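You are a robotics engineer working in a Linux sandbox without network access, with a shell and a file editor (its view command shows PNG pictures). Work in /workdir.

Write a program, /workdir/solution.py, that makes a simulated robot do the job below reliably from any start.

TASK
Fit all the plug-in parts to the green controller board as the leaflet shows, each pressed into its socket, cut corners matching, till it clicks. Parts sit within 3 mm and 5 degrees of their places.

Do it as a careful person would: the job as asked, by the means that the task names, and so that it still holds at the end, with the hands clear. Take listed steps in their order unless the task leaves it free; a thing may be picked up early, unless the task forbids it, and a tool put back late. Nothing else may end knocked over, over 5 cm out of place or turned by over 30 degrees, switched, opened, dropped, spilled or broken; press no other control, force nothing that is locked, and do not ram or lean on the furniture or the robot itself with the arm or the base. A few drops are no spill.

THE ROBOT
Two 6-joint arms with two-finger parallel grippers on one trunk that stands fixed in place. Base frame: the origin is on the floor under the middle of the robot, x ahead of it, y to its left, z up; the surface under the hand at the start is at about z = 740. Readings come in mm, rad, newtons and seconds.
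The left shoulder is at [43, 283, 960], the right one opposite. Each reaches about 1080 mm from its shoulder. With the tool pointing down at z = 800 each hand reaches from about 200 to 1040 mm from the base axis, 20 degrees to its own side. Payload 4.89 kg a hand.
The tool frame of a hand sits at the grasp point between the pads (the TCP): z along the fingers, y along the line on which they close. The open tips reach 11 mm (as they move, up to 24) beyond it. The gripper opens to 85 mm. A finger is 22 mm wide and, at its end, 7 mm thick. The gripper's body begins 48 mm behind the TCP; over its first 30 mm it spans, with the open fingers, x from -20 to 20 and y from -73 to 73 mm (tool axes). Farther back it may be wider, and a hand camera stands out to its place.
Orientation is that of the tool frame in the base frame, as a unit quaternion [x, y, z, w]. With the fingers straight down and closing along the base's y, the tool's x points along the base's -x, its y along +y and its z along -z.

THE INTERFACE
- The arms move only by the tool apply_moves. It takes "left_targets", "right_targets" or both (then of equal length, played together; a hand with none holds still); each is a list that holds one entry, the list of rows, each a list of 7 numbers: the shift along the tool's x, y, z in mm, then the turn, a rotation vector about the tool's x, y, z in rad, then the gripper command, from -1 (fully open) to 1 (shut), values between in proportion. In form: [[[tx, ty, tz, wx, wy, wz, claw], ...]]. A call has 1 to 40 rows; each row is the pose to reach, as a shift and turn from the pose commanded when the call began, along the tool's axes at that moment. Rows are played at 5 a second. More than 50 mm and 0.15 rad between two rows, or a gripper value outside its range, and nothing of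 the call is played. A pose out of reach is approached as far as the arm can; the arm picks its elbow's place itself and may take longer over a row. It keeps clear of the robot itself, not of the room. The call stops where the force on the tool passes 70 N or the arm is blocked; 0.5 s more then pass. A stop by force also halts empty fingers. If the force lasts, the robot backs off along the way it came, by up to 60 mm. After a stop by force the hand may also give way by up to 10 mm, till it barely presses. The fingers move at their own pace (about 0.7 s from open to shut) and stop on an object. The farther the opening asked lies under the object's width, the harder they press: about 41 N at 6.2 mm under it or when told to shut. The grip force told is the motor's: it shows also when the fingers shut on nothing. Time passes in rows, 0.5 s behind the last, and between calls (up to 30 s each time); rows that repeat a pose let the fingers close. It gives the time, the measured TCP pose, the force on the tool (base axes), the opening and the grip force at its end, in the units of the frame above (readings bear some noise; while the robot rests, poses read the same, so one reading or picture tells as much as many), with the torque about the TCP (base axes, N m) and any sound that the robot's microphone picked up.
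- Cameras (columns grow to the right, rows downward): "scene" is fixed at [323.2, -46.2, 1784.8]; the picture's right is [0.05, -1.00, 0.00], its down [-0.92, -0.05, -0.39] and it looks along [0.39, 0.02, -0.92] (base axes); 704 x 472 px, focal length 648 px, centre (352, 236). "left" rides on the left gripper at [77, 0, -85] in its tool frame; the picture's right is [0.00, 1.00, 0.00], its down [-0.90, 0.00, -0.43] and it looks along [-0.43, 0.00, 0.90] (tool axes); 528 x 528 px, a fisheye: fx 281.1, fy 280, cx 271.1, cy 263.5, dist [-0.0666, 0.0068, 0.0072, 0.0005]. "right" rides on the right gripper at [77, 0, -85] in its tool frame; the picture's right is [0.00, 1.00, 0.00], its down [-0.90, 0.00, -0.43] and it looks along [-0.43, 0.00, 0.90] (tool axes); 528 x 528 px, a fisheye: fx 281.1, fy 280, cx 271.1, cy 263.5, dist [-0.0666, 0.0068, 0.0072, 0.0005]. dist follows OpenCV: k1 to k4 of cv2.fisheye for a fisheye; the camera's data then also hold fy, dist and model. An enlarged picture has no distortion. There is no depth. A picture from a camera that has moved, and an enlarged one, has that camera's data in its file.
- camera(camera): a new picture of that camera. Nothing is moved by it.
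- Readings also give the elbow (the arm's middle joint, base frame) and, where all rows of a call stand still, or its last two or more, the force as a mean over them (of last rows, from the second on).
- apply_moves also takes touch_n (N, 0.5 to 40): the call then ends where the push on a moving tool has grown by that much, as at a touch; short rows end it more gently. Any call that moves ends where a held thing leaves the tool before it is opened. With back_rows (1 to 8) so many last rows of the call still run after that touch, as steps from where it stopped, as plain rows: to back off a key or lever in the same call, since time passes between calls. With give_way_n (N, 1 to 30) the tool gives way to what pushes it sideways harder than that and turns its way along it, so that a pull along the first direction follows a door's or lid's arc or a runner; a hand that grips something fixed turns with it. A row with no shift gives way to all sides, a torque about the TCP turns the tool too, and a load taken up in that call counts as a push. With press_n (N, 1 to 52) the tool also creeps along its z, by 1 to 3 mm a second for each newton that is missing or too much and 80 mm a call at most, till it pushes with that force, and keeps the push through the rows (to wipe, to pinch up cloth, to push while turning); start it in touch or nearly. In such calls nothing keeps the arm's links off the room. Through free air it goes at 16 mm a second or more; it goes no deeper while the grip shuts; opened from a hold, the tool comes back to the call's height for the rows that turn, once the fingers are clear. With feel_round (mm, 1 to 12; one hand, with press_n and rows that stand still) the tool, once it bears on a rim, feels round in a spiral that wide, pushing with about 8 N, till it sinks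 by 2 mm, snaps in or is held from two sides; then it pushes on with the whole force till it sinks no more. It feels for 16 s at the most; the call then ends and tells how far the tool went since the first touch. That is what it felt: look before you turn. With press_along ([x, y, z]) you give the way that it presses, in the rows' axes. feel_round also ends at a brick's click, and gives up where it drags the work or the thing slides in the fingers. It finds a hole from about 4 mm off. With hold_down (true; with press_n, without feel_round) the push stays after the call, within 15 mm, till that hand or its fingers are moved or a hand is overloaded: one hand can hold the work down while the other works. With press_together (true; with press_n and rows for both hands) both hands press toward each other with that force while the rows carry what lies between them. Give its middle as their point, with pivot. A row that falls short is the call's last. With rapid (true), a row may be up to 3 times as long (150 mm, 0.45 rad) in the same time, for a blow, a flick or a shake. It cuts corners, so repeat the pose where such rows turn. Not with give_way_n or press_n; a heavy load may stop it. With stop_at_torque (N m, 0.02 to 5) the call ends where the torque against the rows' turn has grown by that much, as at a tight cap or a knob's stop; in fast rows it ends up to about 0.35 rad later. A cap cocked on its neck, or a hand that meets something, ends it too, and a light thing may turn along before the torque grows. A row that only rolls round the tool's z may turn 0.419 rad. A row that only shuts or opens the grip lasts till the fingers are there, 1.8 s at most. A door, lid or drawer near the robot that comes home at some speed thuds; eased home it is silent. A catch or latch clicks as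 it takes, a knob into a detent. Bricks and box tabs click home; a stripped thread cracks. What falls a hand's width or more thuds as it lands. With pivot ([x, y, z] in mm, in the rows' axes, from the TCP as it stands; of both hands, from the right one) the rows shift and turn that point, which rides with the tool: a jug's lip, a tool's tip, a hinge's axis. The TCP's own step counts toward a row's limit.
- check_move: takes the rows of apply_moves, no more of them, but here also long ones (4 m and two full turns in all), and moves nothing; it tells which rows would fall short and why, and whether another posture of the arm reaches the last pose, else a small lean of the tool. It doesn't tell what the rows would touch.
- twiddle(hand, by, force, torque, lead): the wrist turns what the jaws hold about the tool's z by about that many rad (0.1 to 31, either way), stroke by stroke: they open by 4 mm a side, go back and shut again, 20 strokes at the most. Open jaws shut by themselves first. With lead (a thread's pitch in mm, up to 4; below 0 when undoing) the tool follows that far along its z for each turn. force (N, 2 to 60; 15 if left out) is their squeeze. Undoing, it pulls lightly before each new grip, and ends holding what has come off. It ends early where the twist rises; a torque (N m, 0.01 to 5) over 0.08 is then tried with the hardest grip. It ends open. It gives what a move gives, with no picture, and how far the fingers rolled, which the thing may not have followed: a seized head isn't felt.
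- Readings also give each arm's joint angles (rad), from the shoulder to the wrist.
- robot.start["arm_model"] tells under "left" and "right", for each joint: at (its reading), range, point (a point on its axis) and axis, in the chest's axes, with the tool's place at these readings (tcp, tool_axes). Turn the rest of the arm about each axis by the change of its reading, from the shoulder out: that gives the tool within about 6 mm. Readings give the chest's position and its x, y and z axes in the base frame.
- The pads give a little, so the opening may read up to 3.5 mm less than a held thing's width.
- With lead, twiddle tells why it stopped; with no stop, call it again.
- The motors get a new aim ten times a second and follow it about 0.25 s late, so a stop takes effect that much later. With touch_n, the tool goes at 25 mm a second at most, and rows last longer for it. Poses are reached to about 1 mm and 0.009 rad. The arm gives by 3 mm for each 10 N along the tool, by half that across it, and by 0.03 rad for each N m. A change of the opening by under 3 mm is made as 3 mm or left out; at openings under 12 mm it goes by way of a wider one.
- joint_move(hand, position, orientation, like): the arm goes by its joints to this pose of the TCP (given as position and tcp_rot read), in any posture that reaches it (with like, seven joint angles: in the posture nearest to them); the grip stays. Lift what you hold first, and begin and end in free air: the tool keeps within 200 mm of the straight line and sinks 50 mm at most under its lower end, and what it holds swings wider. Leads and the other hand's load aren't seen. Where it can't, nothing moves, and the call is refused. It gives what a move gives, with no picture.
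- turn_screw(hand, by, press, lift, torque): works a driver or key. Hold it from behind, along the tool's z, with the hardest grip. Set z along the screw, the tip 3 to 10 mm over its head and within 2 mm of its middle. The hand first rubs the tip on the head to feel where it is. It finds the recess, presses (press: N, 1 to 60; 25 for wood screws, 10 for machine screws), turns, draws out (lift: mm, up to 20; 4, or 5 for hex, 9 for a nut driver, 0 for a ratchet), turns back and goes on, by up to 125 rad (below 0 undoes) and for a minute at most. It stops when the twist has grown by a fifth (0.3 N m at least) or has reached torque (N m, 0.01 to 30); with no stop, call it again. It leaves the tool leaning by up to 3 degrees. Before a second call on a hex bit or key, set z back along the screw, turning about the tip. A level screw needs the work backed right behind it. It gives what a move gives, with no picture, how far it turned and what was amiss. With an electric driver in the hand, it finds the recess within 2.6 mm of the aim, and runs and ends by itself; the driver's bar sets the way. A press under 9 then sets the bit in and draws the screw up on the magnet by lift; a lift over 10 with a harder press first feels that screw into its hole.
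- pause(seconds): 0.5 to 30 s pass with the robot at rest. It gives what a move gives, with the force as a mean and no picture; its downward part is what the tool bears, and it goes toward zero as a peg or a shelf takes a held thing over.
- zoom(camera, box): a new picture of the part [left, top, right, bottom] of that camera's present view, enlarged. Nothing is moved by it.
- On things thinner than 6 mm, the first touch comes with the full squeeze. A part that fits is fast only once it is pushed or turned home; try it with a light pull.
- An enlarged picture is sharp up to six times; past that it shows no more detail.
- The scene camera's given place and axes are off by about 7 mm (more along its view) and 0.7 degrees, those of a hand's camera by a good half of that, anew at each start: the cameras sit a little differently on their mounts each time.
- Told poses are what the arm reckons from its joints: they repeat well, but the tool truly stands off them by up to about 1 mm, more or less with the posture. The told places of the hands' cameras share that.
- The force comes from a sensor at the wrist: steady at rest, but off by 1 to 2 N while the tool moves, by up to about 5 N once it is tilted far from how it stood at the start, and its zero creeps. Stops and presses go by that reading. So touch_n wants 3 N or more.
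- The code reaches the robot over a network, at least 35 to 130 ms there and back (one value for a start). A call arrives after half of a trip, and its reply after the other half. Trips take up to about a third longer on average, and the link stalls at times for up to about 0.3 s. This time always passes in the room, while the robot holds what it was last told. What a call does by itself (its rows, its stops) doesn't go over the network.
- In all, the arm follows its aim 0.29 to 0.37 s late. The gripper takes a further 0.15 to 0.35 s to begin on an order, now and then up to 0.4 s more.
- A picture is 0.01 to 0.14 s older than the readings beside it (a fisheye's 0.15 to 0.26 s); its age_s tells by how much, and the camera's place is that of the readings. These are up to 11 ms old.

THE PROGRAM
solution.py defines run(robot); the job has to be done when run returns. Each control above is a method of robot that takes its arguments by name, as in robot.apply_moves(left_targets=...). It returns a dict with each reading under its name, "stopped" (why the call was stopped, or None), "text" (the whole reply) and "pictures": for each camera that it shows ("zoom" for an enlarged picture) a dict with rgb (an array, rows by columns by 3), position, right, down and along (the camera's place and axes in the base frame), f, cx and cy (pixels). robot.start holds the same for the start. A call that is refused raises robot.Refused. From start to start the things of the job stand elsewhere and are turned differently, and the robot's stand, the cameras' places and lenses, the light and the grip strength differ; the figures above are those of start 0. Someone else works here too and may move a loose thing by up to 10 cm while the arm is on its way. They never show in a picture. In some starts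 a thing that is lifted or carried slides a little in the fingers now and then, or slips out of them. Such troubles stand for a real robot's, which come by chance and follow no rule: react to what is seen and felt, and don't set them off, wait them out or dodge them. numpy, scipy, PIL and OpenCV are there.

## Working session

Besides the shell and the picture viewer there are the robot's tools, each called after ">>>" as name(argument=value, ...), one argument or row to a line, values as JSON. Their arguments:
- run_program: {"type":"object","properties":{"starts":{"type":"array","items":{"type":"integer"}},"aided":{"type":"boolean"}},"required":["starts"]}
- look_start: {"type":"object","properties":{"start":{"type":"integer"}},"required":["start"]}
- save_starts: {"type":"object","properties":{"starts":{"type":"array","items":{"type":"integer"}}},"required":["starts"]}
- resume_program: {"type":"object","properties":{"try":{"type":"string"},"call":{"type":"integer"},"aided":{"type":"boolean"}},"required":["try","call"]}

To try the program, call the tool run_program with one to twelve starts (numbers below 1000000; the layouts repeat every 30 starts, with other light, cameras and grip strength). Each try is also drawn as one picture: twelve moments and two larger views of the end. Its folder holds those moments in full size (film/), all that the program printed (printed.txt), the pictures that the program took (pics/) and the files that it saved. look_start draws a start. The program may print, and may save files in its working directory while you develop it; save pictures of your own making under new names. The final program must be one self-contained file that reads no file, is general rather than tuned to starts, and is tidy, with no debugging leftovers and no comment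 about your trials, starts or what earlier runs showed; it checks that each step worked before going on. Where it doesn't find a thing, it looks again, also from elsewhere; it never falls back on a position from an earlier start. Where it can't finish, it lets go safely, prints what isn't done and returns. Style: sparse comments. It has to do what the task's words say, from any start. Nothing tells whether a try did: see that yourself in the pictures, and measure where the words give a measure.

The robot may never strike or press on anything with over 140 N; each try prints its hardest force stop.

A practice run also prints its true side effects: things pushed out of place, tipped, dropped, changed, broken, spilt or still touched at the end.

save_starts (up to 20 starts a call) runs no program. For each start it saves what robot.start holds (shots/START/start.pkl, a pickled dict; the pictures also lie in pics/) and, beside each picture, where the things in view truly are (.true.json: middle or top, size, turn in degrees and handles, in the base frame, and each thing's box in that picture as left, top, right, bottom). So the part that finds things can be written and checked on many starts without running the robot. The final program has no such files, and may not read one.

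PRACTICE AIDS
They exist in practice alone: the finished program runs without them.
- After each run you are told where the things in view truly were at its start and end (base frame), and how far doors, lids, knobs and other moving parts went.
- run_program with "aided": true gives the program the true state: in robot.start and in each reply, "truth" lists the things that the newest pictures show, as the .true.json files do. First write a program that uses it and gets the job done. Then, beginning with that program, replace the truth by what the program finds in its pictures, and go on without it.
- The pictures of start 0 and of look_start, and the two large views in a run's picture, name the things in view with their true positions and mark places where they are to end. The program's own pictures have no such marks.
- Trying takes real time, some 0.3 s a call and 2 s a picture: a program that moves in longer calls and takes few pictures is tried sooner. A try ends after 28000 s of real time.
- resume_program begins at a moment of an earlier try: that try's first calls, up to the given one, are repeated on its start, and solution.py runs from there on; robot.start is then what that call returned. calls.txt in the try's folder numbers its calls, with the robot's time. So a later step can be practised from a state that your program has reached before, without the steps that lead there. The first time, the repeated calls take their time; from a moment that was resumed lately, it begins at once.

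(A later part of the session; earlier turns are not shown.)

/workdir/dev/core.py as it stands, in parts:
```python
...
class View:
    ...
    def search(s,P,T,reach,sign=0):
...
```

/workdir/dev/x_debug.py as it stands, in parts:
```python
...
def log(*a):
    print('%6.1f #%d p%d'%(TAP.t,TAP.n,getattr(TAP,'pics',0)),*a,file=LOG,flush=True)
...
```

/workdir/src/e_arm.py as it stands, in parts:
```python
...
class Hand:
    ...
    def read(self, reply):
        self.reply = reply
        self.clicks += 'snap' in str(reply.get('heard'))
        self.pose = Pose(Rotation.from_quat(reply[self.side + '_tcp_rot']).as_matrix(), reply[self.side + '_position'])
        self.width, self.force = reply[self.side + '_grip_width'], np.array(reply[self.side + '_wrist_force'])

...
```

>>> run_program(
  starts=[1,2,3,4],
  aided=true,
)

```text
start 1: the program ran to its end; ended at 2600 s after 1166 calls; force stops 0; side effects: none; picture: runs/025_start1/film.png
truly, at the start (base frame, mm): grey timer module middle [524.0, -354.0, 753.0], turned 9.0 degrees; blue relay board middle [380.0, -136.0, 749.0], turned -105.0 degrees; blue relay board middle [640.0, 88.0, 756.0], turned 132.0 degrees; blue relay board middle [447.0, 282.0, 749.0], turned 35.0 degrees; black buzzer board middle [695.0, 103.0, 753.0], turned -92.0 degrees; orange fuse carrier middle [734.0, 297.0, 746.0], turned -24.0 degrees; red fuse carrier middle [442.0, -402.0, 746.0], turned -68.0 degrees; red lamp board middle [428.0, 128.0, 748.0], turned -55.0 degrees; yellow lamp board middle [698.0, -221.0, 748.0], turned 140.0 degrees; green lamp board middle [817.0, 189.0, 748.0], turned -77.0 degrees; green lamp board middle [342.0, -201.0, 748.0], turned 96.0 degrees; red lamp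 board middle [688.0, -459.0, 748.0], turned -71.0 degrees; yellow lamp board middle [583.0, 285.0, 748.0], turned -170.0 degrees; white coding block middle [530.0, -481.0, 746.0], turned -118.0 degrees; orange terminal block middle [567.0, 181.0, 754.0], turned -71.0 degrees; grey terminal block middle [363.0, -352.0, 747.0], turned 97.0 degrees
truly, at the end (base frame, mm): grey timer module middle [610.0, -2.0, 777.0], turned -90.0 degrees; blue relay board middle [610.0, -138.0, 775.0], turned -90.0 degrees; blue relay board middle [610.0, -60.0, 775.0], turned -90.0 degrees; blue relay board middle [610.0, -99.0, 775.0], turned -90.0 degrees; black buzzer board middle [610.0, -186.0, 774.0], turned -90.0 degrees; orange fuse carrier middle [562.0, 12.0, 773.0], turned -90.0 degrees; red fuse carrier middle [562.0, -26.0, 773.0], turned -90.0 degrees; red lamp board middle [562.0, -64.0, 777.0], turned -91.0 degrees; yellow lamp board middle [562.0, -91.0, 777.0], turned -90.0 degrees; green lamp board middle [562.0, -145.0, 777.0], turned -90.0 degrees; green lamp board middle [562.0, -118.0, 777.0], turned -90.0 degrees; red lamp board middle [562.0, -172.0, 777.0], turned -90.0 degrees; yellow lamp board middle [562.0, -199.0, 777.0], turned -90.0 degrees; white coding block middle [413.0, -180.0, 746.0], turned -30.0 degrees; orange terminal block middle [514.0, -56.0, 773.0], turned -90.0 degrees; grey terminal block middle [514.0, -96.0, 773.0], turned -89.0 degrees
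K1: the relay is not where it was seen
K3: the fingers didn't close on the relay as meant
Traceback (most recent call last):
  File "solution.py", line 694, in play
    self.read(self.robot.apply_moves(**self.rows(now + now[-1:] * (2 * bool(poses))), **options))
              ~~~~~~~~~~~~~~~~~~~~~~^^^^^^^^^^^^^^^^^^^^^^^^^^^^^^^^^^^^^^^^^^^^^^^^^^^^^^^^^^^^
  File "solution.py", line 1737, in f
    if s.t>LIMIT: raise KeyboardInterrupt
                  ^^^^^^^^^^^^^^^^^^^^^^^
KeyboardInterrupt

start 2: the program ran to its end; ended at 2209 s after 1042 calls; force stops 0; side effects: none; picture: runs/025_start2/film.png
truly, at the start (base frame, mm): grey timer module middle [518.0, -311.0, 747.0], turned 86.0 degrees; blue relay board middle [489.0, -242.0, 749.0], turned -65.0 degrees; blue relay board middle [776.0, -79.0, 749.0], turned -124.0 degrees; blue relay board middle [801.0, 424.0, 749.0], turned 151.0 degrees; black buzzer board middle [493.0, 223.0, 753.0], turned -29.0 degrees; orange fuse carrier middle [570.0, 293.0, 746.0], turned 75.0 degrees; red fuse carrier middle [858.0, -270.0, 746.0], turned 107.0 degrees; red lamp board middle [790.0, 159.0, 748.0], turned -13.0 degrees; yellow lamp board middle [812.0, -199.0, 748.0], turned -92.0 degrees; green lamp board middle [859.0, 350.0, 748.0], turned 92.0 degrees; green lamp board middle [776.0, -261.0, 748.0], turned 55.0 degrees; red lamp board middle [628.0, -159.0, 752.0], turned 179.0 degrees; yellow lamp board middle [775.0, 315.0, 748.0], turned -150.0 degrees; white coding block middle [543.0, -232.0, 746.0], turned 147.0 degrees; orange terminal block middle [502.0, 347.0, 747.0], turned 70.0 degrees; grey terminal block middle [927.0, -249.0, 747.0], turned -86.0 degrees
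truly, at the end (base frame, mm): grey timer module middle [710.0, 98.0, 778.0], turned -90.0 degrees; blue relay board middle [710.0, 40.0, 775.0], turned -90.0 degrees; blue relay board middle [710.0, 1.0, 775.0], turned -90.0 degrees; blue relay board middle [710.0, -38.0, 775.0], turned -90.0 degrees; black buzzer board middle [710.0, -86.0, 774.0], turned -90.0 degrees; orange fuse carrier middle [662.0, 112.0, 773.0], turned -89.0 degrees; red fuse carrier middle [662.0, 74.0, 773.0], turned -90.0 degrees; red lamp board middle [662.0, -72.0, 777.0], turned -90.0 degrees; yellow lamp board middle [662.0, 9.0, 777.0], turned -90.0 degrees; green lamp board middle [662.0, -45.0, 777.0], turned -90.0 degrees; green lamp board middle [662.0, -18.0, 777.0], turned -90.0 degrees; red lamp board middle [662.0, 36.0, 777.0], turned -90.0 degrees; yellow lamp board middle [662.0, -99.0, 777.0], turned -90.0 degrees; white coding block middle [614.0, 116.0, 774.0], turned -90.0 degrees; orange terminal block middle [614.0, 44.0, 773.0], turned -90.0 degrees; grey terminal block middle [614.0, 4.0, 773.0], turned -90.0 degrees
K1: the relay is not where it was seen
F1: the orange fuse has shifted in the fingers
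12 V IN: the orange terminal has shifted in the fingers
All parts are fitted.

start 3: the program ran to its end; ended at 2363 s after 1124 calls; force stops 0; side effects: none; picture: runs/025_start3/film.png
truly, at the start (base frame, mm): grey timer module middle [796.0, -114.0, 747.0], turned 76.0 degrees; blue relay board middle [521.0, -74.0, 749.0], turned -8.0 degrees; blue relay board middle [775.0, 17.0, 749.0], turned -24.0 degrees; blue relay board middle [798.0, -32.0, 749.0], turned -180.0 degrees; black buzzer board middle [652.0, 195.0, 760.0], turned -151.0 degrees; orange fuse carrier middle [632.0, 317.0, 746.0], turned -90.0 degrees; red fuse carrier middle [692.0, -324.0, 753.0], turned 75.0 degrees; red lamp board middle [847.0, 213.0, 748.0], turned 0.0 degrees; yellow lamp board middle [742.0, -453.0, 755.0], turned -40.0 degrees; green lamp board middle [555.0, 211.0, 748.0], turned 177.0 degrees; green lamp board middle [738.0, -511.0, 748.0], turned -137.0 degrees; red lamp board middle [486.0, -297.0, 748.0], turned 51.0 degrees; yellow lamp board middle [825.0, 296.0, 748.0], turned 176.0 degrees; white coding block middle [593.0, -382.0, 746.0], turned -107.0 degrees; orange terminal block middle [701.0, 101.0, 754.0], turned -22.0 degrees; grey terminal block middle [540.0, -235.0, 747.0], turned -64.0 degrees
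truly, at the end (base frame, mm): grey timer module middle [710.0, -2.0, 778.0], turned -89.0 degrees; blue relay board middle [710.0, -138.0, 775.0], turned -90.0 degrees; blue relay board middle [710.0, -60.0, 775.0], turned -90.0 degrees; blue relay board middle [710.0, -99.0, 775.0], turned -90.0 degrees; black buzzer board middle [710.0, -186.0, 774.0], turned -89.0 degrees; orange fuse carrier middle [662.0, 12.0, 773.0], turned -90.0 degrees; red fuse carrier middle [662.0, -26.0, 773.0], turned -90.0 degrees; red lamp board middle [662.0, -172.0, 777.0], turned -90.0 degrees; yellow lamp board middle [662.0, -91.0, 777.0], turned -90.0 degrees; green lamp board middle [662.0, -118.0, 777.0], turned -90.0 degrees; green lamp board middle [662.0, -145.0, 777.0], turned -90.0 degrees; red lamp board middle [662.0, -64.0, 777.0], turned -89.0 degrees; yellow lamp board middle [662.0, -199.0, 777.0], turned -89.0 degrees; white coding block middle [614.0, 16.0, 774.0], turned -90.0 degrees; orange terminal block middle [614.0, -56.0, 773.0], turned -90.0 degrees; grey terminal block middle [614.0, -96.0, 773.0], turned -90.0 degrees
K1: the relay is not where it was seen
K2: the fingers met something
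GREEN 1: the green lamp has shifted in the fingers
All parts are fitted.

start 4: the program ran to its end; ended at 2402 s after 1128 calls; force stops 0; side effects: none; picture: runs/025_start4/film.png
truly, at the start (base frame, mm): grey timer module middle [664.0, -324.0, 754.0], turned 78.0 degrees; blue relay board middle [418.0, -65.0, 749.0], turned -100.0 degrees; blue relay board middle [351.0, 147.0, 749.0], turned -33.0 degrees; blue relay board middle [679.0, 208.0, 750.0], turned -112.0 degrees; black buzzer board middle [465.0, 264.0, 753.0], turned 168.0 degrees; orange fuse carrier middle [631.0, 348.0, 746.0], turned 98.0 degrees; red fuse carrier middle [370.0, -268.0, 746.0], turned 173.0 degrees; red lamp board middle [406.0, 284.0, 748.0], turned -172.0 degrees; yellow lamp board middle [401.0, -171.0, 748.0], turned 19.0 degrees; green lamp board middle [776.0, 205.0, 748.0], turned 61.0 degrees; green lamp board middle [416.0, -339.0, 748.0], turned 86.0 degrees; red lamp board middle [555.0, -433.0, 748.0], turned 166.0 degrees; yellow lamp board middle [432.0, 43.0, 748.0], turned 7.0 degrees; white coding block middle [491.0, -252.0, 747.0], turned 34.0 degrees; orange terminal block middle [422.0, 103.0, 747.0], turned -149.0 degrees; grey terminal block middle [724.0, -244.0, 747.0], turned -106.0 degrees
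truly, at the end (base frame, mm): grey timer module middle [610.0, 48.0, 778.0], turned -90.0 degrees; blue relay board middle [610.0, -10.0, 775.0], turned -90.0 degrees; blue relay board middle [610.0, -49.0, 775.0], turned -90.0 degrees; blue relay board middle [610.0, -88.0, 775.0], turned -91.0 degrees; black buzzer board middle [610.0, -136.0, 774.0], turned -90.0 degrees; orange fuse carrier middle [562.0, 62.0, 773.0], turned -90.0 degrees; red fuse carrier middle [562.0, 24.0, 774.0], turned -90.0 degrees; red lamp board middle [562.0, -14.0, 777.0], turned -90.0 degrees; yellow lamp board middle [562.0, -149.0, 777.0], turned -90.0 degrees; green lamp board middle [562.0, -95.0, 777.0], turned -90.0 degrees; green lamp board middle [562.0, -68.0, 777.0], turned -89.0 degrees; red lamp board middle [562.0, -122.0, 777.0], turned -90.0 degrees; yellow lamp board middle [562.0, -41.0, 777.0], turned -89.0 degrees; white coding block middle [514.0, 66.0, 774.0], turned -90.0 degrees; orange terminal block middle [514.0, -6.0, 773.0], turned -90.0 degrees; grey terminal block middle [514.0, -46.0, 773.0], turned -90.0 degrees
K1: the relay is not where it was seen
F2: the place for the part is not free
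while recovering: the place for the part is not free
All parts are fitted.
```

```bash
cd /workdir; cat > dev/sum.py <<'EOF'
import sys,re
for d in sys.argv[1:]:
    L=open(d+'/log.txt').read().splitlines();out=[];t0=0
    for l in L:
        w=l.split()
        if len(w)<4: continue
        if w[3]=='=====': out.append(' | '+''.join(w[4:])+':')
        elif w[3]=='plan': out.append({'fit':'F','stand':'S','shift':'h'}[w[5]] if w[4]=='right' else {'fit':'F','stand':'S','shift':'h'}[w[5]]+"'")
        elif w[3]=='RECOVER': out.append('!')
        elif w[3]=='hold' and w[4]=='MOVED': out.append('~')
        elif w[3]=='enter' and 'False' in w[4]: out.append('x')
        elif w[3]=='survey': out.append('[survey %s]'%w[5]+(' '.join(w[8:]) if w[8]!='[]' else ''))
        elif w[3]=='!' and w[4]=='snap':
            m=re.search(r"press_n': (\d+)",l);out.append('(%s)'%(m.group(1) if m else 't'))
    print(d,''.join(out),L[-1])
EOF
python3 dev/sum.py runs/025_*; grep -h "  hold" runs/025_*/log.txt | awk '{print substr($6,2,3)}' | sort | uniq -c | tr '\n' ' '; echo; grep -h "  hold" runs/025_*/log.txt | grep -e MOVED | cut -c1-170
```

```text
runs/025_start1 [survey 60] | BZ1:F'(20) | TIMER:SF~(30) | K1:!S'F'(20) | K2:S'F'(30) | K3:[survey 19]S!SF(30) | F2:hh~h~hh~h~hh~hh~h~h~S'F'(30) | F1:S'F'(30) | GREEN1:SF(20) | GREEN2:S'F'(30) | YELLOW1:hhhhhhhhh'~ShhS'F'(30) | YELLOW2:F'(20) | RED1:S'F'(30) | RED2:SF(12) | CALLKEYS:SF(30) | 12VIN:S'F'(40) | CODE:hhhh 2600.1 #1166 p279 end cpu 363 mem 571
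runs/025_start2 [survey 38] | BZ1:F'(20) | TIMER:SF~(30) | K1:!hSF(20) | K2:hS~F(20) | K3:h'S'F'(30) | F2:h~SFx(47) | F1:S'F'~!F'~(47) | GREEN1:hS~F(20) | GREEN2:h'~S'F'(20) | YELLOW1:SF(20) | YELLOW2:S'F'~(30) | RED1:h~SF(20) | RED2:h'~~S'F'(20) | CALLKEYS:SF(20) | 12VIN:S'F'~x!F'(30) | CODE:S~SF(30) | OUTA:S'~F'(20) | OUTB:SF(30) 2209.3 #1042 p237 end cpu 193 mem 783
runs/025_start3 [survey 63] | BZ1:F'(30) | TIMER:hS~SF(40) | K1:!hSF(12) | K2:h~S!SF(12) | K3:[survey 18]S'F'(20) | F2:S~S~F(20) | F1:S'~F'(47) | GREEN1:S'F'~x!~F(30) | GREEN2:SF(30) | YELLOW1:hhhhhhSF(12) | YELLOW2:h'S'F'(30) | RED1:SF(12) | RED2:h'~S'~F'(12) | CALLKEYS:SF(30) | 12VIN:S'~~S'~F'~(30) | CODE:SF(30) | OUTA:SF(30) | OUTB:S'F'~(20) 2363.0 #1124 p276 end cpu 263 mem 617
runs/025_start4 [survey 73] | BZ1:F'(20) | TIMER:hhhhhhSF(30) | K1:!SF(30) | K2:S'F'(30) | K3:S'F'(30) | F2:S!SF(30) | F1:h'~S'~F'(20) | GREEN1:SF~(12) | GREEN2:h'S'F'(30) | YELLOW1:S'F'(20) | YELLOW2:SF(30) | RED1:h'~S'~F'(30) | RED2:SF(30) | CALLKEYS:SF(30) | 12VIN:SF(20) | CODE:SF~(12) | OUTA:S'F'(30) | OUTB:h~hhhhhhhhhSF(30) 2401.9 #1128 p256 end cpu 352 mem 742
      3 0.2      11 0.3      83 0.4     131 0.5     104 0.6      32 0.7       2 0.8 
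 264.3 #127 p44   hold MOVED e0.33 c0.53 -> e0.59 c0.58 [-2.5 -1.   1.7] 2 true [-2.5  0.9 -0.3] tilt 0/0 cpu 1.6
 753.5 #355 p106   hold MOVED e0.45 c0.73 -> e0.67 c0.76 [-3.8 -0.1  6.4] -9 true [ 1.6 -0.2 -0.8] tilt 90/90 cpu 1.3
 799.1 #375 p111   hold MOVED e0.46 c0.72 -> e0.66 c0.76 [-2.9 -0.1  4.2] 0 true [ 0.4 -0.2  0.3] tilt 90/92 cpu 1.4
 869.9 #409 p119   hold MOVED e0.39 c0.72 -> e0.61 c0.76 [-3.3 -0.   4.7] -0 true [0.6 0.3 0.4] tilt 90/90 cpu 1.2
 916.1 #429 p124   hold MOVED e0.44 c0.74 -> e0.68 c0.76 [-1.9  0.4  3. ] -1 true [0.4 0.5 0.4] tilt 90/91 cpu 1.2
1015.5 #463 p132   hold MOVED e0.45 c0.78 -> e0.71 c0.80 [-4.3 -0.   6.6] -1 true [ 0.1 -0.6  0.3] tilt 90/90 cpu 0.9
1088.0 #496 p140   hold MOVED e0.54 c0.77 -> e0.74 c0.79 [-1.9  0.2  2.3] 1 true [-1.  -0.6 -0.8] tilt 90/90 cpu 1.1
1123.6 #514 p145   hold MOVED e0.40 c0.73 -> e0.61 c0.77 [-3.3  0.   4.6] -0 true [ 0.7  0.3 -0.2] tilt 90/90 cpu 1.3
1167.8 #534 p150   hold MOVED e0.41 c0.62 -> e0.80 c0.68 [-3.3  0.2  4.6] -1 true [-2.  -1.   0.3] tilt 90/92 cpu 1.3
1838.6 #846 p214   hold MOVED e0.42 c0.53 -> e0.75 c0.66 [-1.1 -1.   1.8] -0 true [ 1.1 -0.2  1.3] tilt 94/93 cpu 1.9
 256.8 #127 p44   hold MOVED e0.39 c0.50 -> e0.67 c0.51 [ 0.4 -1.  -0.2] 1 true [-0.3 -0.5  0.7] tilt 1/0 cpu 1.4
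 467.1 #229 p66   hold MOVED e0.59 c0.55 -> e0.79 c0.58 [-1.6  0.2  2.8] 1 true [-0.1 -0.4  0.7] tilt 96/97 cpu 1.7
 682.6 #330 p88   hold MOVED e0.43 c0.71 -> e0.69 c0.75 [-3.  -0.8  2.7] 1 true [0.1 0.3 0.3] tilt 89/90 cpu 1.4
 904.9 #429 p105   hold MOVED e0.43 c0.33 -> e0.69 c0.41 [-5.8  0.   6.5] -30 true [-2.7  0.4  0.8] tilt 0/0 cpu 1.0
 944.1 #450 p111   hold MOVED e0.47 c0.23 -> e0.69 c0.25 [-2.6  0.5  3.4] 0 true [-2.3 -0.   0.7] tilt 1/0 cpu 1.0
1051.5 #502 p119   hold MOVED e0.42 c0.51 -> e0.65 c0.54 [-1.7 -1.   1.3] 0 true [-0.6  0.1 -0.7] tilt 96/96 cpu 1.8
1157.7 #548 p130   hold MOVED e0.41 c0.19 -> e0.77 c0.37 [ 0.3 -1.5  1.8] 0 true [1.4 0.2 0.8] tilt 93/93 cpu 1.7
1412.9 #662 p154   hold MOVED e0.38 c0.55 -> e0.67 c0.53 [-3.  -0.1  0.3] 0 true [-1.  -0.1  0.9] tilt 0/0 cpu 1.7
1475.5 #690 p160   hold MOVED e0.44 c0.45 -> e0.70 c0.57 [-0.2 -1.1 -0.3] -1 true [-0.1  0.1  0.4] tilt 92/93 cpu 1.8
1582.0 #745 p173   hold MOVED e0.46 c0.26 -> e0.74 c0.41 [-3.  -1.6  3.7] 1 true [-0.3  0.4  0.7] tilt 94/93 cpu 1.5
1588.8 #747 p174   hold MOVED e0.45 c0.51 -> e0.72 c0.65 [ 0.2  2.  -1.9] 0 true [ 3.   1.6 -3.1] tilt 93/93 cpu 1.5
1826.1 #860 p198   hold MOVED e0.40 c0.43 -> e0.67 c0.45 [ 0.7  0.3 -3.5] 6 true [-1.5  0.8  1.1] tilt 1/0 cpu 1.2
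1932.6 #910 p209   hold MOVED e0.55 c0.66 -> e0.77 c0.66 [-1.5 -0.2  2.7] 9 true [ 0.4 -0.3 -0. ] tilt 90/90 cpu 1.0
2062.8 #972 p223   hold MOVED e0.28 c0.56 -> e0.48 c0.64 [-0.9  0.3  3.8] -3  cpu 1.6
 262.5 #128 p44   hold MOVED e0.43 c0.46 -> e0.64 c0.46 [-1.2  0.3  2.1] 6 true [-0.3  0.3 -1.2] tilt 0/0 cpu 2.0
 558.3 #255 p72   hold MOVED e0.41 c0.54 -> e0.65 c0.66 [-2.5 -0.9  4.5] -0 true [-0.6  0.2  0.3] tilt 97/96 cpu 2.1
 845.8 #405 p120   hold MOVED e0.56 c0.80 -> e0.77 c0.80 [-4.8  0.   7.9] 11 true [-0.3  0.4 -0.9] tilt 90/90 cpu 1.3
 882.6 #424 p125   hold MOVED e0.53 c0.40 -> e0.75 c0.42 [-2.4 -0.4  3.8] -1 true [ 0.8 -0.3 -1.1] tilt 90/90 cpu 1.1
 995.3 #476 p136   hold MOVED e0.62 c0.25 -> e0.82 c0.27 [-3.9 -0.3  5.4] -3 true [-0.6  0.2  0.6] tilt 0/0 cpu 1.1
1135.2 #545 p149   hold MOVED e0.44 c0.35 -> e0.68 c0.36 [ 2.9 -0.2 -2.7] 0 true [ 0.1  0.4 -0. ] tilt 2/0 cpu 1.5
1148.7 #551 p150   hold MOVED e0.45 c0.46 -> e0.65 c0.43 [-2.9 -0.2  3.8] -0 true [-2.8  1.   2.4] tilt 2/1 cpu 1.7
1776.8 #847 p214   hold MOVED e0.38 c0.59 -> e0.77 c0.67 [-2.8  0.   1.1] 1 true [-0.5 -0.1  0.8] tilt 94/93 cpu 1.8
1812.5 #867 p220   hold MOVED e0.43 c0.36 -> e0.77 c0.44 [-0.9  0.5  3.8] 0 true [ 0.9 -0.7  2.6] tilt 1/0 cpu 1.8
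1988.4 #949 p239   hold MOVED e0.43 c0.50 -> e0.69 c0.55 [-1.  -0.9  3.1] 1 true [0.3 0.5 0.1] tilt 1/0 cpu 1.3
1999.3 #952 p240   hold MOVED e0.27 c0.57 -> e0.66 c0.66 [-2.7  0.6 -0.1] -0 true [ 1.8  0.2 -3.4] tilt 88/90 cpu 1.1
2034.2 #972 p246   hold MOVED e0.27 c0.11 -> e0.54 c0.09 [-0.3  0.2  4. ] 3 true [1.5 0.1 1.6] tilt 1/0 cpu 1.4
2081.1 #993 p251   hold MOVED e0.38 c0.51 -> e0.63 c0.53 [-0.   0.1  2.4] 2 true [ 0.9  0.3 -0.2] tilt 1/0 cpu 1.3
2331.9 #1113 p275   hold MOVED e0.31 c0.40 -> e0.68 c0.45 [-3.3 -0.   1. ] 1  cpu 1.3
 952.0 #458 p112   hold MOVED e0.54 c0.40 -> e0.74 c0.42 [-3.  -0.1  3.8] -2 true [-1.5 -0.1 -0.1] tilt 90/91 cpu 1.2
 994.0 #479 p118   hold MOVED e0.61 c0.18 -> e0.86 c0.20 [-3.7  0.2  6.1] -3 true [-0.2  0.4  0.4] tilt 1/0 cpu 1.0
1117.2 #542 p131   hold MOVED e0.43 c0.50 -> e0.69 c0.48 [-2.8 -0.4  1.5] 1 true [-1.1  0.2  0. ] tilt 0/0 cpu 1.7
1439.4 #692 p163   hold MOVED e0.48 c0.52 -> e0.70 c0.61 [-0.1 -1.   1.3] 2 true [ 0.9  0.  -0.1] tilt 94/93 cpu 2.1
1475.4 #712 p169   hold MOVED e0.39 c0.33 -> e0.62 c0.39 [-1.  -0.9  3.5] 1 true [-0.5  0.5  0.1] tilt 2/0 cpu 2.1
1862.8 #891 p206   hold MOVED e0.45 c0.19 -> e0.70 c0.22 [-3.1 -0.3  1.8] 2 true [-1.  1.  0.] tilt 1/0 cpu 1.0
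2007.6 #954 p220   hold MOVED e0.44 c0.74 -> e0.73 c0.78 [-3.   0.3  2. ] -1  cpu 1.4
```

```bash
cd /workdir; for s in 1 2 3 4; do grep -B3 -A3 "RECOVER" runs/025_start$s/log.txt | grep -v -e "feel False" -e track | cut -c1-150; echo; done | head -90
```

```text
 295.3 #141 p44   enter True [-0.4 -1.5 -8.6]
 298.7 #144 p45   seated True e0.73 c0.53 [-0.1  0.2 -0.3] err [-1.8  0.4 -0.7] tilt 0/0
 298.7 #144 p45 ===== K1
 298.7 #144 p45 RECOVER the relay is not where it was seen fit e0.73 c0.53 best e0.70 c0.66
 320.9 #151 p48 search cpu 0 lack ['relay']
 327.4 #155 p50 examine relay [639.4  87.3 755.1] up [-0.   1.  -0.1] e0.78 c0.67 2 moved [-0.5  0.4 -1.2]  err [-0.6 -0.7 -0.9] tilt 96/97
 327.4 #155 p50 plan left stand [639.4  87.3 755.1] w18.8 f14 gap10 lean47 dn cpu 0.5
--
 591.4 #284 p91   last e0.71 c0.65 [ 0.2 -0.2 -0. ] err [-0.7  0.6  0.5] tilt 96/97
 597.1 #287 p91    ! None stopped in row 2 (right hand): the held thing left the tool; the commanded pose is now the measured one {}
 598.9 #288 p91 RECOVER the fingers didn't close on the relay as meant fit e0.71 c0.65 best e0.73 c0.64
 608.1 #293 p93 examine relay [ 383.6 -127.9  749.6] up [ 0.   1.  -0.1] e0.72 c0.67 2 moved [4.4 7.5 0. ]  err [-1.4  0.1  0.6] tilt 96/96
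 608.1 #293 p93 plan right stand [ 383.6 -127.9  749.6] w18.8 f18 gap10 lean51 up cpu 0.2
 612.5 #296 p94   last e0.72 c0.69 [ 0.7 -0.1 -0. ] err [-0.6 -0.   0.5] tilt 96/97

 286.7 #142 p44   enter True [-0.6  0.3 -6.4]
 291.2 #146 p45   seated True e0.73 c0.51 [-0.4  0.4  0.1] err [-1.3  0.   0.2] tilt 1/0
 291.2 #146 p45 ===== K1
 291.2 #146 p45 RECOVER the relay is not where it was seen fit e0.73 c0.51 best e0.77 c0.73
 312.7 #153 p48 search cpu 2 lack []
 319.0 #157 p50 examine relay [ 487.9 -241.6  749.8] up [ 0.   1.  -0.1] e0.80 c0.69 2 moved [0.1 0.1 0. ]  err [-1.1  0.4  0.8] tilt 96/97
 319.0 #157 p50 plan right shift [ 487.9 -241.6  749.8] w27.9 f27 gap10 lean21 up cpu 12.3
--
 897.8 #426 p104   took w12.1
 904.9 #429 p105   hold MOVED e0.43 c0.33 -> e0.69 c0.41 [-5.8  0.   6.5] -30 true [-2.7  0.4  0.8] tilt 0/0 cpu 1.0
 904.9 #429 p105 RECOVER the orange fuse has shifted in the fingers fit e0.45 c0.26 best e0.76 c0.53
 907.1 #431 p106   hold same e0.65 c0.42 true [ 3.2  0.4 -5.7] tilt 0/30 cpu 0.0
 909.4 #433 p107   hold same e0.69 c0.59 true [ 3.2 -0.  -6.3] tilt 30/0 cpu 0.0
--
1831.2 #862 p198   feel True 4.1 [ 1.3 -1.1  2.2]
1843.2 #863 p198   press 12 [ 0.2  6.6 -6. ] [ 1.7 -1.2  4.6]
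1843.2 #863 p198   enter False [ 0.2  5.9 -1.9]
1844.7 #864 p198 RECOVER the orange terminal has shifted in the fingers fit e0.42 c0.14 best e0.82 c0.52
1845.8 #866 p199   hold same e0.61 c0.45 -> e0.63 c0.46 [-0.1 -0.  -0.1] -1 true [-2.1  0.1  4.1] tilt 6/0 cpu 1.1
1848.8 #868 p200   hold same e0.51 c0.24 -> e0.50 c0.34 [-3.2  0.1  2.5] -7 true [-2.8 -0.1  3.2] tilt 6/0 cpu 1.2
1854.2 #870 p200   feel True 3.1 [ 1.3 -1.2  2. ]

 369.4 #179 p52   enter True [-0.8 -0.1 -7.9]
 374.1 #183 p53   seated True e0.74 c0.58 [-0.2  0.3 -0.2] err [ 0.4 -0.  -0.1] tilt 0/0
 374.1 #183 p53 ===== K1
 374.1 #183 p53 RECOVER the relay is not where it was seen fit e0.74 c0.58 best e0.73 c0.67
 396.9 #190 p56 search cpu 1 lack ['relay']
 404.7 #194 p58 examine relay [775.2  17.3 749.6] up [ 0.   1.  -0.1] e0.71 c0.67 2 moved [ 1.1 -1.1 -0.1]  err [0.2 0.3 0.6] tilt 96/97
 404.7 #194 p58 plan right shift [775.2  17.3 749.6] w27.9 f27 gap10 lean12 up cpu 2.6
--
 576.2 #265 p75 plan right stand [513.7 -33.6 749.6] w18.8 f22 gap10 lean57 up cpu 0.2
 591.5 #270 p76   last e0.70 c0.66 [ 0.6  0.5 -0. ] err [1.2 0.9 0.6] tilt 96/97
 595.7 #272 p76   feel True 6.5 [-0.8  0.5  1. ]
 595.7 #272 p76 RECOVER the fingers met something fit e0.70 c0.66 best e0.68 c0.60
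 603.8 #277 p78 examine relay [513.7 -33.9 749.6] up [ 0.   1.  -0.1] e0.71 c0.62 2 moved [-0.5 -0.8  0. ]  err [0.7 0.1 0.6] tilt 96/97
 603.8 #277 p78 plan right stand [513.7 -33.9 749.6] w18.8 f18 gap10 lean52 up cpu 0.2
 608.7 #280 p79   last e0.67 c0.67 [ 0.4  1.1 -0. ] err [1.1 1.2 0.6] tilt 96/97
--
1140.9 #547 p149   feel True 3.4 [-0.1 -0.3  0.8]
1146.0 #548 p149   press 12 [-0.4  2.7 -5.6] [-0.7  0.3  1.5]
1146.0 #548 p149   enter False [ 0.2  2.  -2.2]
1147.6 #549 p149 RECOVER the green lamp has shifted in the fingers fit e0.38 c0.35 best e0.77 c0.58
1148.7 #551 p150   hold MOVED e0.45 c0.46 -> e0.65 c0.43 [-2.9 -0.2  3.8] -0 true [-2.8  1.   2.4] tilt 2/1 cpu 1.7
1152.8 #553 p151   hold same e0.57 c0.20 -> e0.62 c0.25 [-3.  -0.1  5. ] 1 true [ 0.2  1.4 -1.1] tilt 2/0 cpu 1.7
1159.8 #555 p151   feel True -1.2 [0.3 0.  0.5]

 478.1 #226 p62   enter True [-0.6  0.1 -6.8]
 482.7 #230 p63   seated True e0.77 c0.53 [-0.3 -0.   0.2] err [-1.  -0.9 -0.4] tilt 1/0
 482.7 #230 p63 ===== K1
 482.7 #230 p63 RECOVER the relay is not where it was seen fit e0.77 c0.53 best e0.78 c0.63
 504.7 #237 p66 search cpu 0 lack []
 516.3 #242 p68 examine relay [417.6 -66.3 749.4] up [ 0.   1.  -0.1] e0.79 c0.67 2 moved [ 0.2 -0.  -0.1]  err [-0.4 -1.3  0.4] tilt 96/96
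 516.3 #242 p68 plan right stand [417.6 -66.3 749.4] w18.8 f18 gap10 lean51 up cpu 0.6
--
 800.6 #375 p94   hold same e0.67 c0.43 true [ 0.9  0.9 -0.6] tilt 90/90 cpu 0.1
 810.5 #378 p95   hold same e0.68 c0.51 true [ 1.7 -0.  -0.1] tilt 1/0 cpu 0.0
 814.7 #381 p95 RECOVER the place for the part is not free fit e0.19 c0.40 best e0.72 c0.67
 815.9 #383 p96   hold same e0.69 c0.50 true [ 2.  -0.1 -0.4] tilt 1/0 cpu 0.1
 817.6 #385 p97   hold same e0.67 c0.50 true [ 1.7 -0.6 -0.1] tilt 1/0 cpu 0.0
```

```bash
cd /workdir; show(){ awk -v a=$2 -v b=$3 '$1>=a && $1<=b' runs/025_start$1/log.txt | grep -E "$4" | awk '{$2="";$3="";print}' | cut -c1-140; echo; }; show 4 180 440 "plan|examine"; show 3 1300 1600 "plan|examine|====" | head -14; show 1 2380 2600 "plan|examine|===="; show 1 1420 1700 "plan|examine|===="|head -8;  show 4 790 860 .; show 2 870 905 .;  show 1 235 265 .
```

```text
207.7   examine timer [ 663.3 -324.9 753.4] up [-0.1 0.9 -0.3] e0.78 c0.63 2 moved [ 1.3 0.2 -0.1] err [-0.7 -0.9 -0.6] tilt 108/108
207.7   plan right shift [ 663.3 -324.9 753.4] w39.8 f27 gap10 lean9 up cpu 2.9
238.2   plan right shift [ 360. -108. 747.3] w39.8 f27 gap10 lean0 dn cpu 0.8
262.1   plan right shift [ 360. -108. 747.3] w39.8 f27 gap10 lean0 dn cpu 0.5
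285.1   plan right shift [ 360. -108. 747.3] w39.8 f27 gap10 lean0 dn cpu 16.7
324.7   plan right shift [ 360. -108. 747.3] w32.6 f27 gap10 lean10 dn cpu 14.7
373.0   plan right shift [348. -68. 747.3] w32.6 f27 gap10 lean20 dn cpu 0.3
395.2   plan right stand [360. -20. 747.3] w39.8 f26 gap10 lean35 dn cpu 8.6
434.7   plan right fit [340. 4. 756.3] w14.6 f20 gap11 lean0 up cpu 0.1

1302.8   examine yellow lamp [ 742.6 -452.2 753.6] up [ 0. 1. -0.1] e0.72 c0.69 2 moved [ 0.9 -0.1 0.1] err [ 0.6 0.8 -1.4] tilt 94/94
1302.8   plan right shift [ 742.6 -452.2 753.6] w17.0 f18 gap10 lean16 up cpu 2.0
1339.5   plan right shift [ 468. -200. 748.1] w17.0 f19 gap10 lean3 up cpu 0.3
1372.0   plan right shift [ 468. -200. 748.1] w17.0 f19 gap10 lean3 up cpu 0.3
1398.6   plan right shift [ 468. -200. 748.1] w17.0 f19 gap10 lean3 up cpu 0.3
1424.6   plan right shift [ 468. -200. 748.1] w17.0 f17 gap10 lean13 up cpu 0.3
1449.2   plan right shift [ 452. -160. 748.1] w17.0 f16 gap10 lean23 up cpu 0.2
1474.3   plan right stand [484. -92. 748.1] w17.0 f6 gap10 lean43 dn cpu 0.2
1508.7   plan right fit [468. -60. 756.] w14.6 f20 gap11 lean0 up cpu 0.0
1542.4   ===== YELLOW 2
1553.9   examine yellow lamp [824.2 297.2 748.2] up [-0. 1. -0.1] e0.77 c0.63 2 moved [-0. -0. 0.] err [-0.8 1.2 0.2] tilt 94/93
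1553.9   plan left shift [824.2 297.2 748.2] w17.0 f19 gap10 lean3 up cpu 0.4
1580.8   plan left stand [512. 0. 748.1] w17.0 f8 gap10 lean38 dn cpu 0.1

2399.9   plan left fit [412. 0. 752.2] w14.8 f20 gap11 lean0 up cpu 0.0
2445.4   ===== CODE
2457.6   examine coding block [ 529.2 -480.1 746.6] up [ 0. 1. -0.] e0.77 c0.72 2 moved [ 2.1 -0.3 -0.1] err [-0.8 0.9 0.6] tilt 90/90
2457.6   plan right shift [ 529.2 -480.1 746.6] w14.9 f27 gap10 lean0 dn cpu 27.3
2516.9   plan right shift [ 412. -180. 746.5] w14.9 f27 gap10 lean0 dn cpu 11.8
2560.1   plan right shift [ 412. -180. 746.5] w14.9 f27 gap10 lean0 dn cpu 6.6
2592.1   plan right shift [ 412. -180. 746.5] w14.9 f27 gap10 lean0 dn cpu 0.3

1455.4   ===== GREEN 2
1478.2   examine green lamp [817.7 188.7 748.1] up [ 0. 1. -0.1] e0.75 c0.63 2 moved [0.3 0.9 0. ] err [ 0.7 -0.3 0.1] tilt 94/94
1478.2   plan left stand [817.7 188.7 748.1] w17.0 f7 gap10 lean54 up cpu 0.2
1507.5   plan left fit [412. 0. 755.9] w14.6 f20 gap11 lean0 up cpu 0.0
1554.4   ===== YELLOW 1
1569.0   examine yellow lamp [ 696.7 -220.6 748. ] up [-0. 1. -0.1] e0.74 c0.59 2 moved [ 1.3 -0.5 0. ] err [-1.3 0.4 0. ] tilt 94/93
1569.0   plan right shift [ 696.7 -220.6 748. ] w17.0 f20 gap10 lean7 dn cpu 1.6
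1605.8   plan right shift [ 412. -180. 748.] w17.0 f19 gap10 lean3 up cpu 0.3
791.6   last e0.75 c0.62 [-0.3 -0.6 -0.1] err [-0.8 -0.9 -0.2] tilt 90/90
796.4   feel False -0.1 [0.3 2.7 0.4]
800.6   took w26.0
800.6   hold same e0.67 c0.43 true [ 0.9 0.9 -0.6] tilt 90/90 cpu 0.1
810.5   hold same e0.68 c0.51 true [ 1.7 -0. -0.1] tilt 1/0 cpu 0.0
813.3   feel False 31.0 [ 2.8 -2.7 -1.5]
814.7   RECOVER the place for the part is not free fit e0.19 c0.40 best e0.72 c0.67
815.9   hold same e0.69 c0.50 true [ 2. -0.1 -0.4] tilt 1/0 cpu 0.1
817.6   hold same e0.67 c0.50 true [ 1.7 -0.6 -0.1] tilt 1/0 cpu 0.0
820.5   feel False 25.4 [ 2.8 -2.6 -1.5]
824.0   feel False 25.5 [ 3. -2.3 -0.9]
834.0   search cpu 1 lack []
839.4   examine red fuse [388.8 -55.4 745.9] up [-0. 1. 0.] e0.71 c0.67 2 moved [-0.2 0.5 -0.1] err [-0.2 -1.4 -0.1] tilt 90/90
839.4   plan right stand [388.8 -55.4 745.9] w25.9 f21 gap10 lean45 dn cpu 0.2
849.0   last e0.64 c0.55 [ 0.5 -1. -0.1] err [ 0.3 -2.4 -0.2] tilt 90/90
853.9   feel False 0.2 [ 1.3 1.5 -0.6]
858.2   took w26.0
858.2   hold same e0.61 c0.28 -> e0.77 c0.28 [-1.4 -0.4 2.8] -2 true [ 1.5 -0.2 -1. ] tilt 90/90 cpu 1.2

873.9   feel True 0.7 [-1. -2.1 1.9]
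877.9   plan left fit [512. 100. 752.5] w11.6 f20 gap11 lean0 up cpu 0.0
888.8   last e0.75 c0.51 [ 0. -2. -0.] err [-1. -2. 0.5] tilt 0/0
893.6   feel False -0.1 [ 1.3 -0.7 1.1]
897.8   took w12.1
904.9   hold MOVED e0.43 c0.33 -> e0.69 c0.41 [-5.8 0. 6.5] -30 true [-2.7 0.4 0.8] tilt 0/0 cpu 1.0
904.9   track [-0.6 -0.3 0. ] 0.07 deg share 0.95
904.9   RECOVER the orange fuse has shifted in the fingers fit e0.45 c0.26 best e0.76 c0.53

235.2   hold same e0.75 c0.55 true [ 0.7 -0.5 -0.1] tilt 1/0 cpu 0.1
240.4   feel True -0.6 [-0.1 -0.5 0.9]
244.6   plan right fit [ 420. -196. 756.5] w14.6 f20 gap11 lean0 up cpu 0.1
250.3   last e0.73 c0.47 [-1.7 -0.2 -0. ] err [-1.7 -0.2 0.5] tilt 0/0
255.3   feel False -0.1 [0.3 2. 0.6]
259.8   took w14.8
264.3   hold MOVED e0.33 c0.53 -> e0.59 c0.58 [-2.5 -1. 1.7] 2 true [-2.5 0.9 -0.3] tilt 0/0 cpu 1.6
264.3   track [-0.5 0.2 0. ] 0.03 deg share 0.91
```

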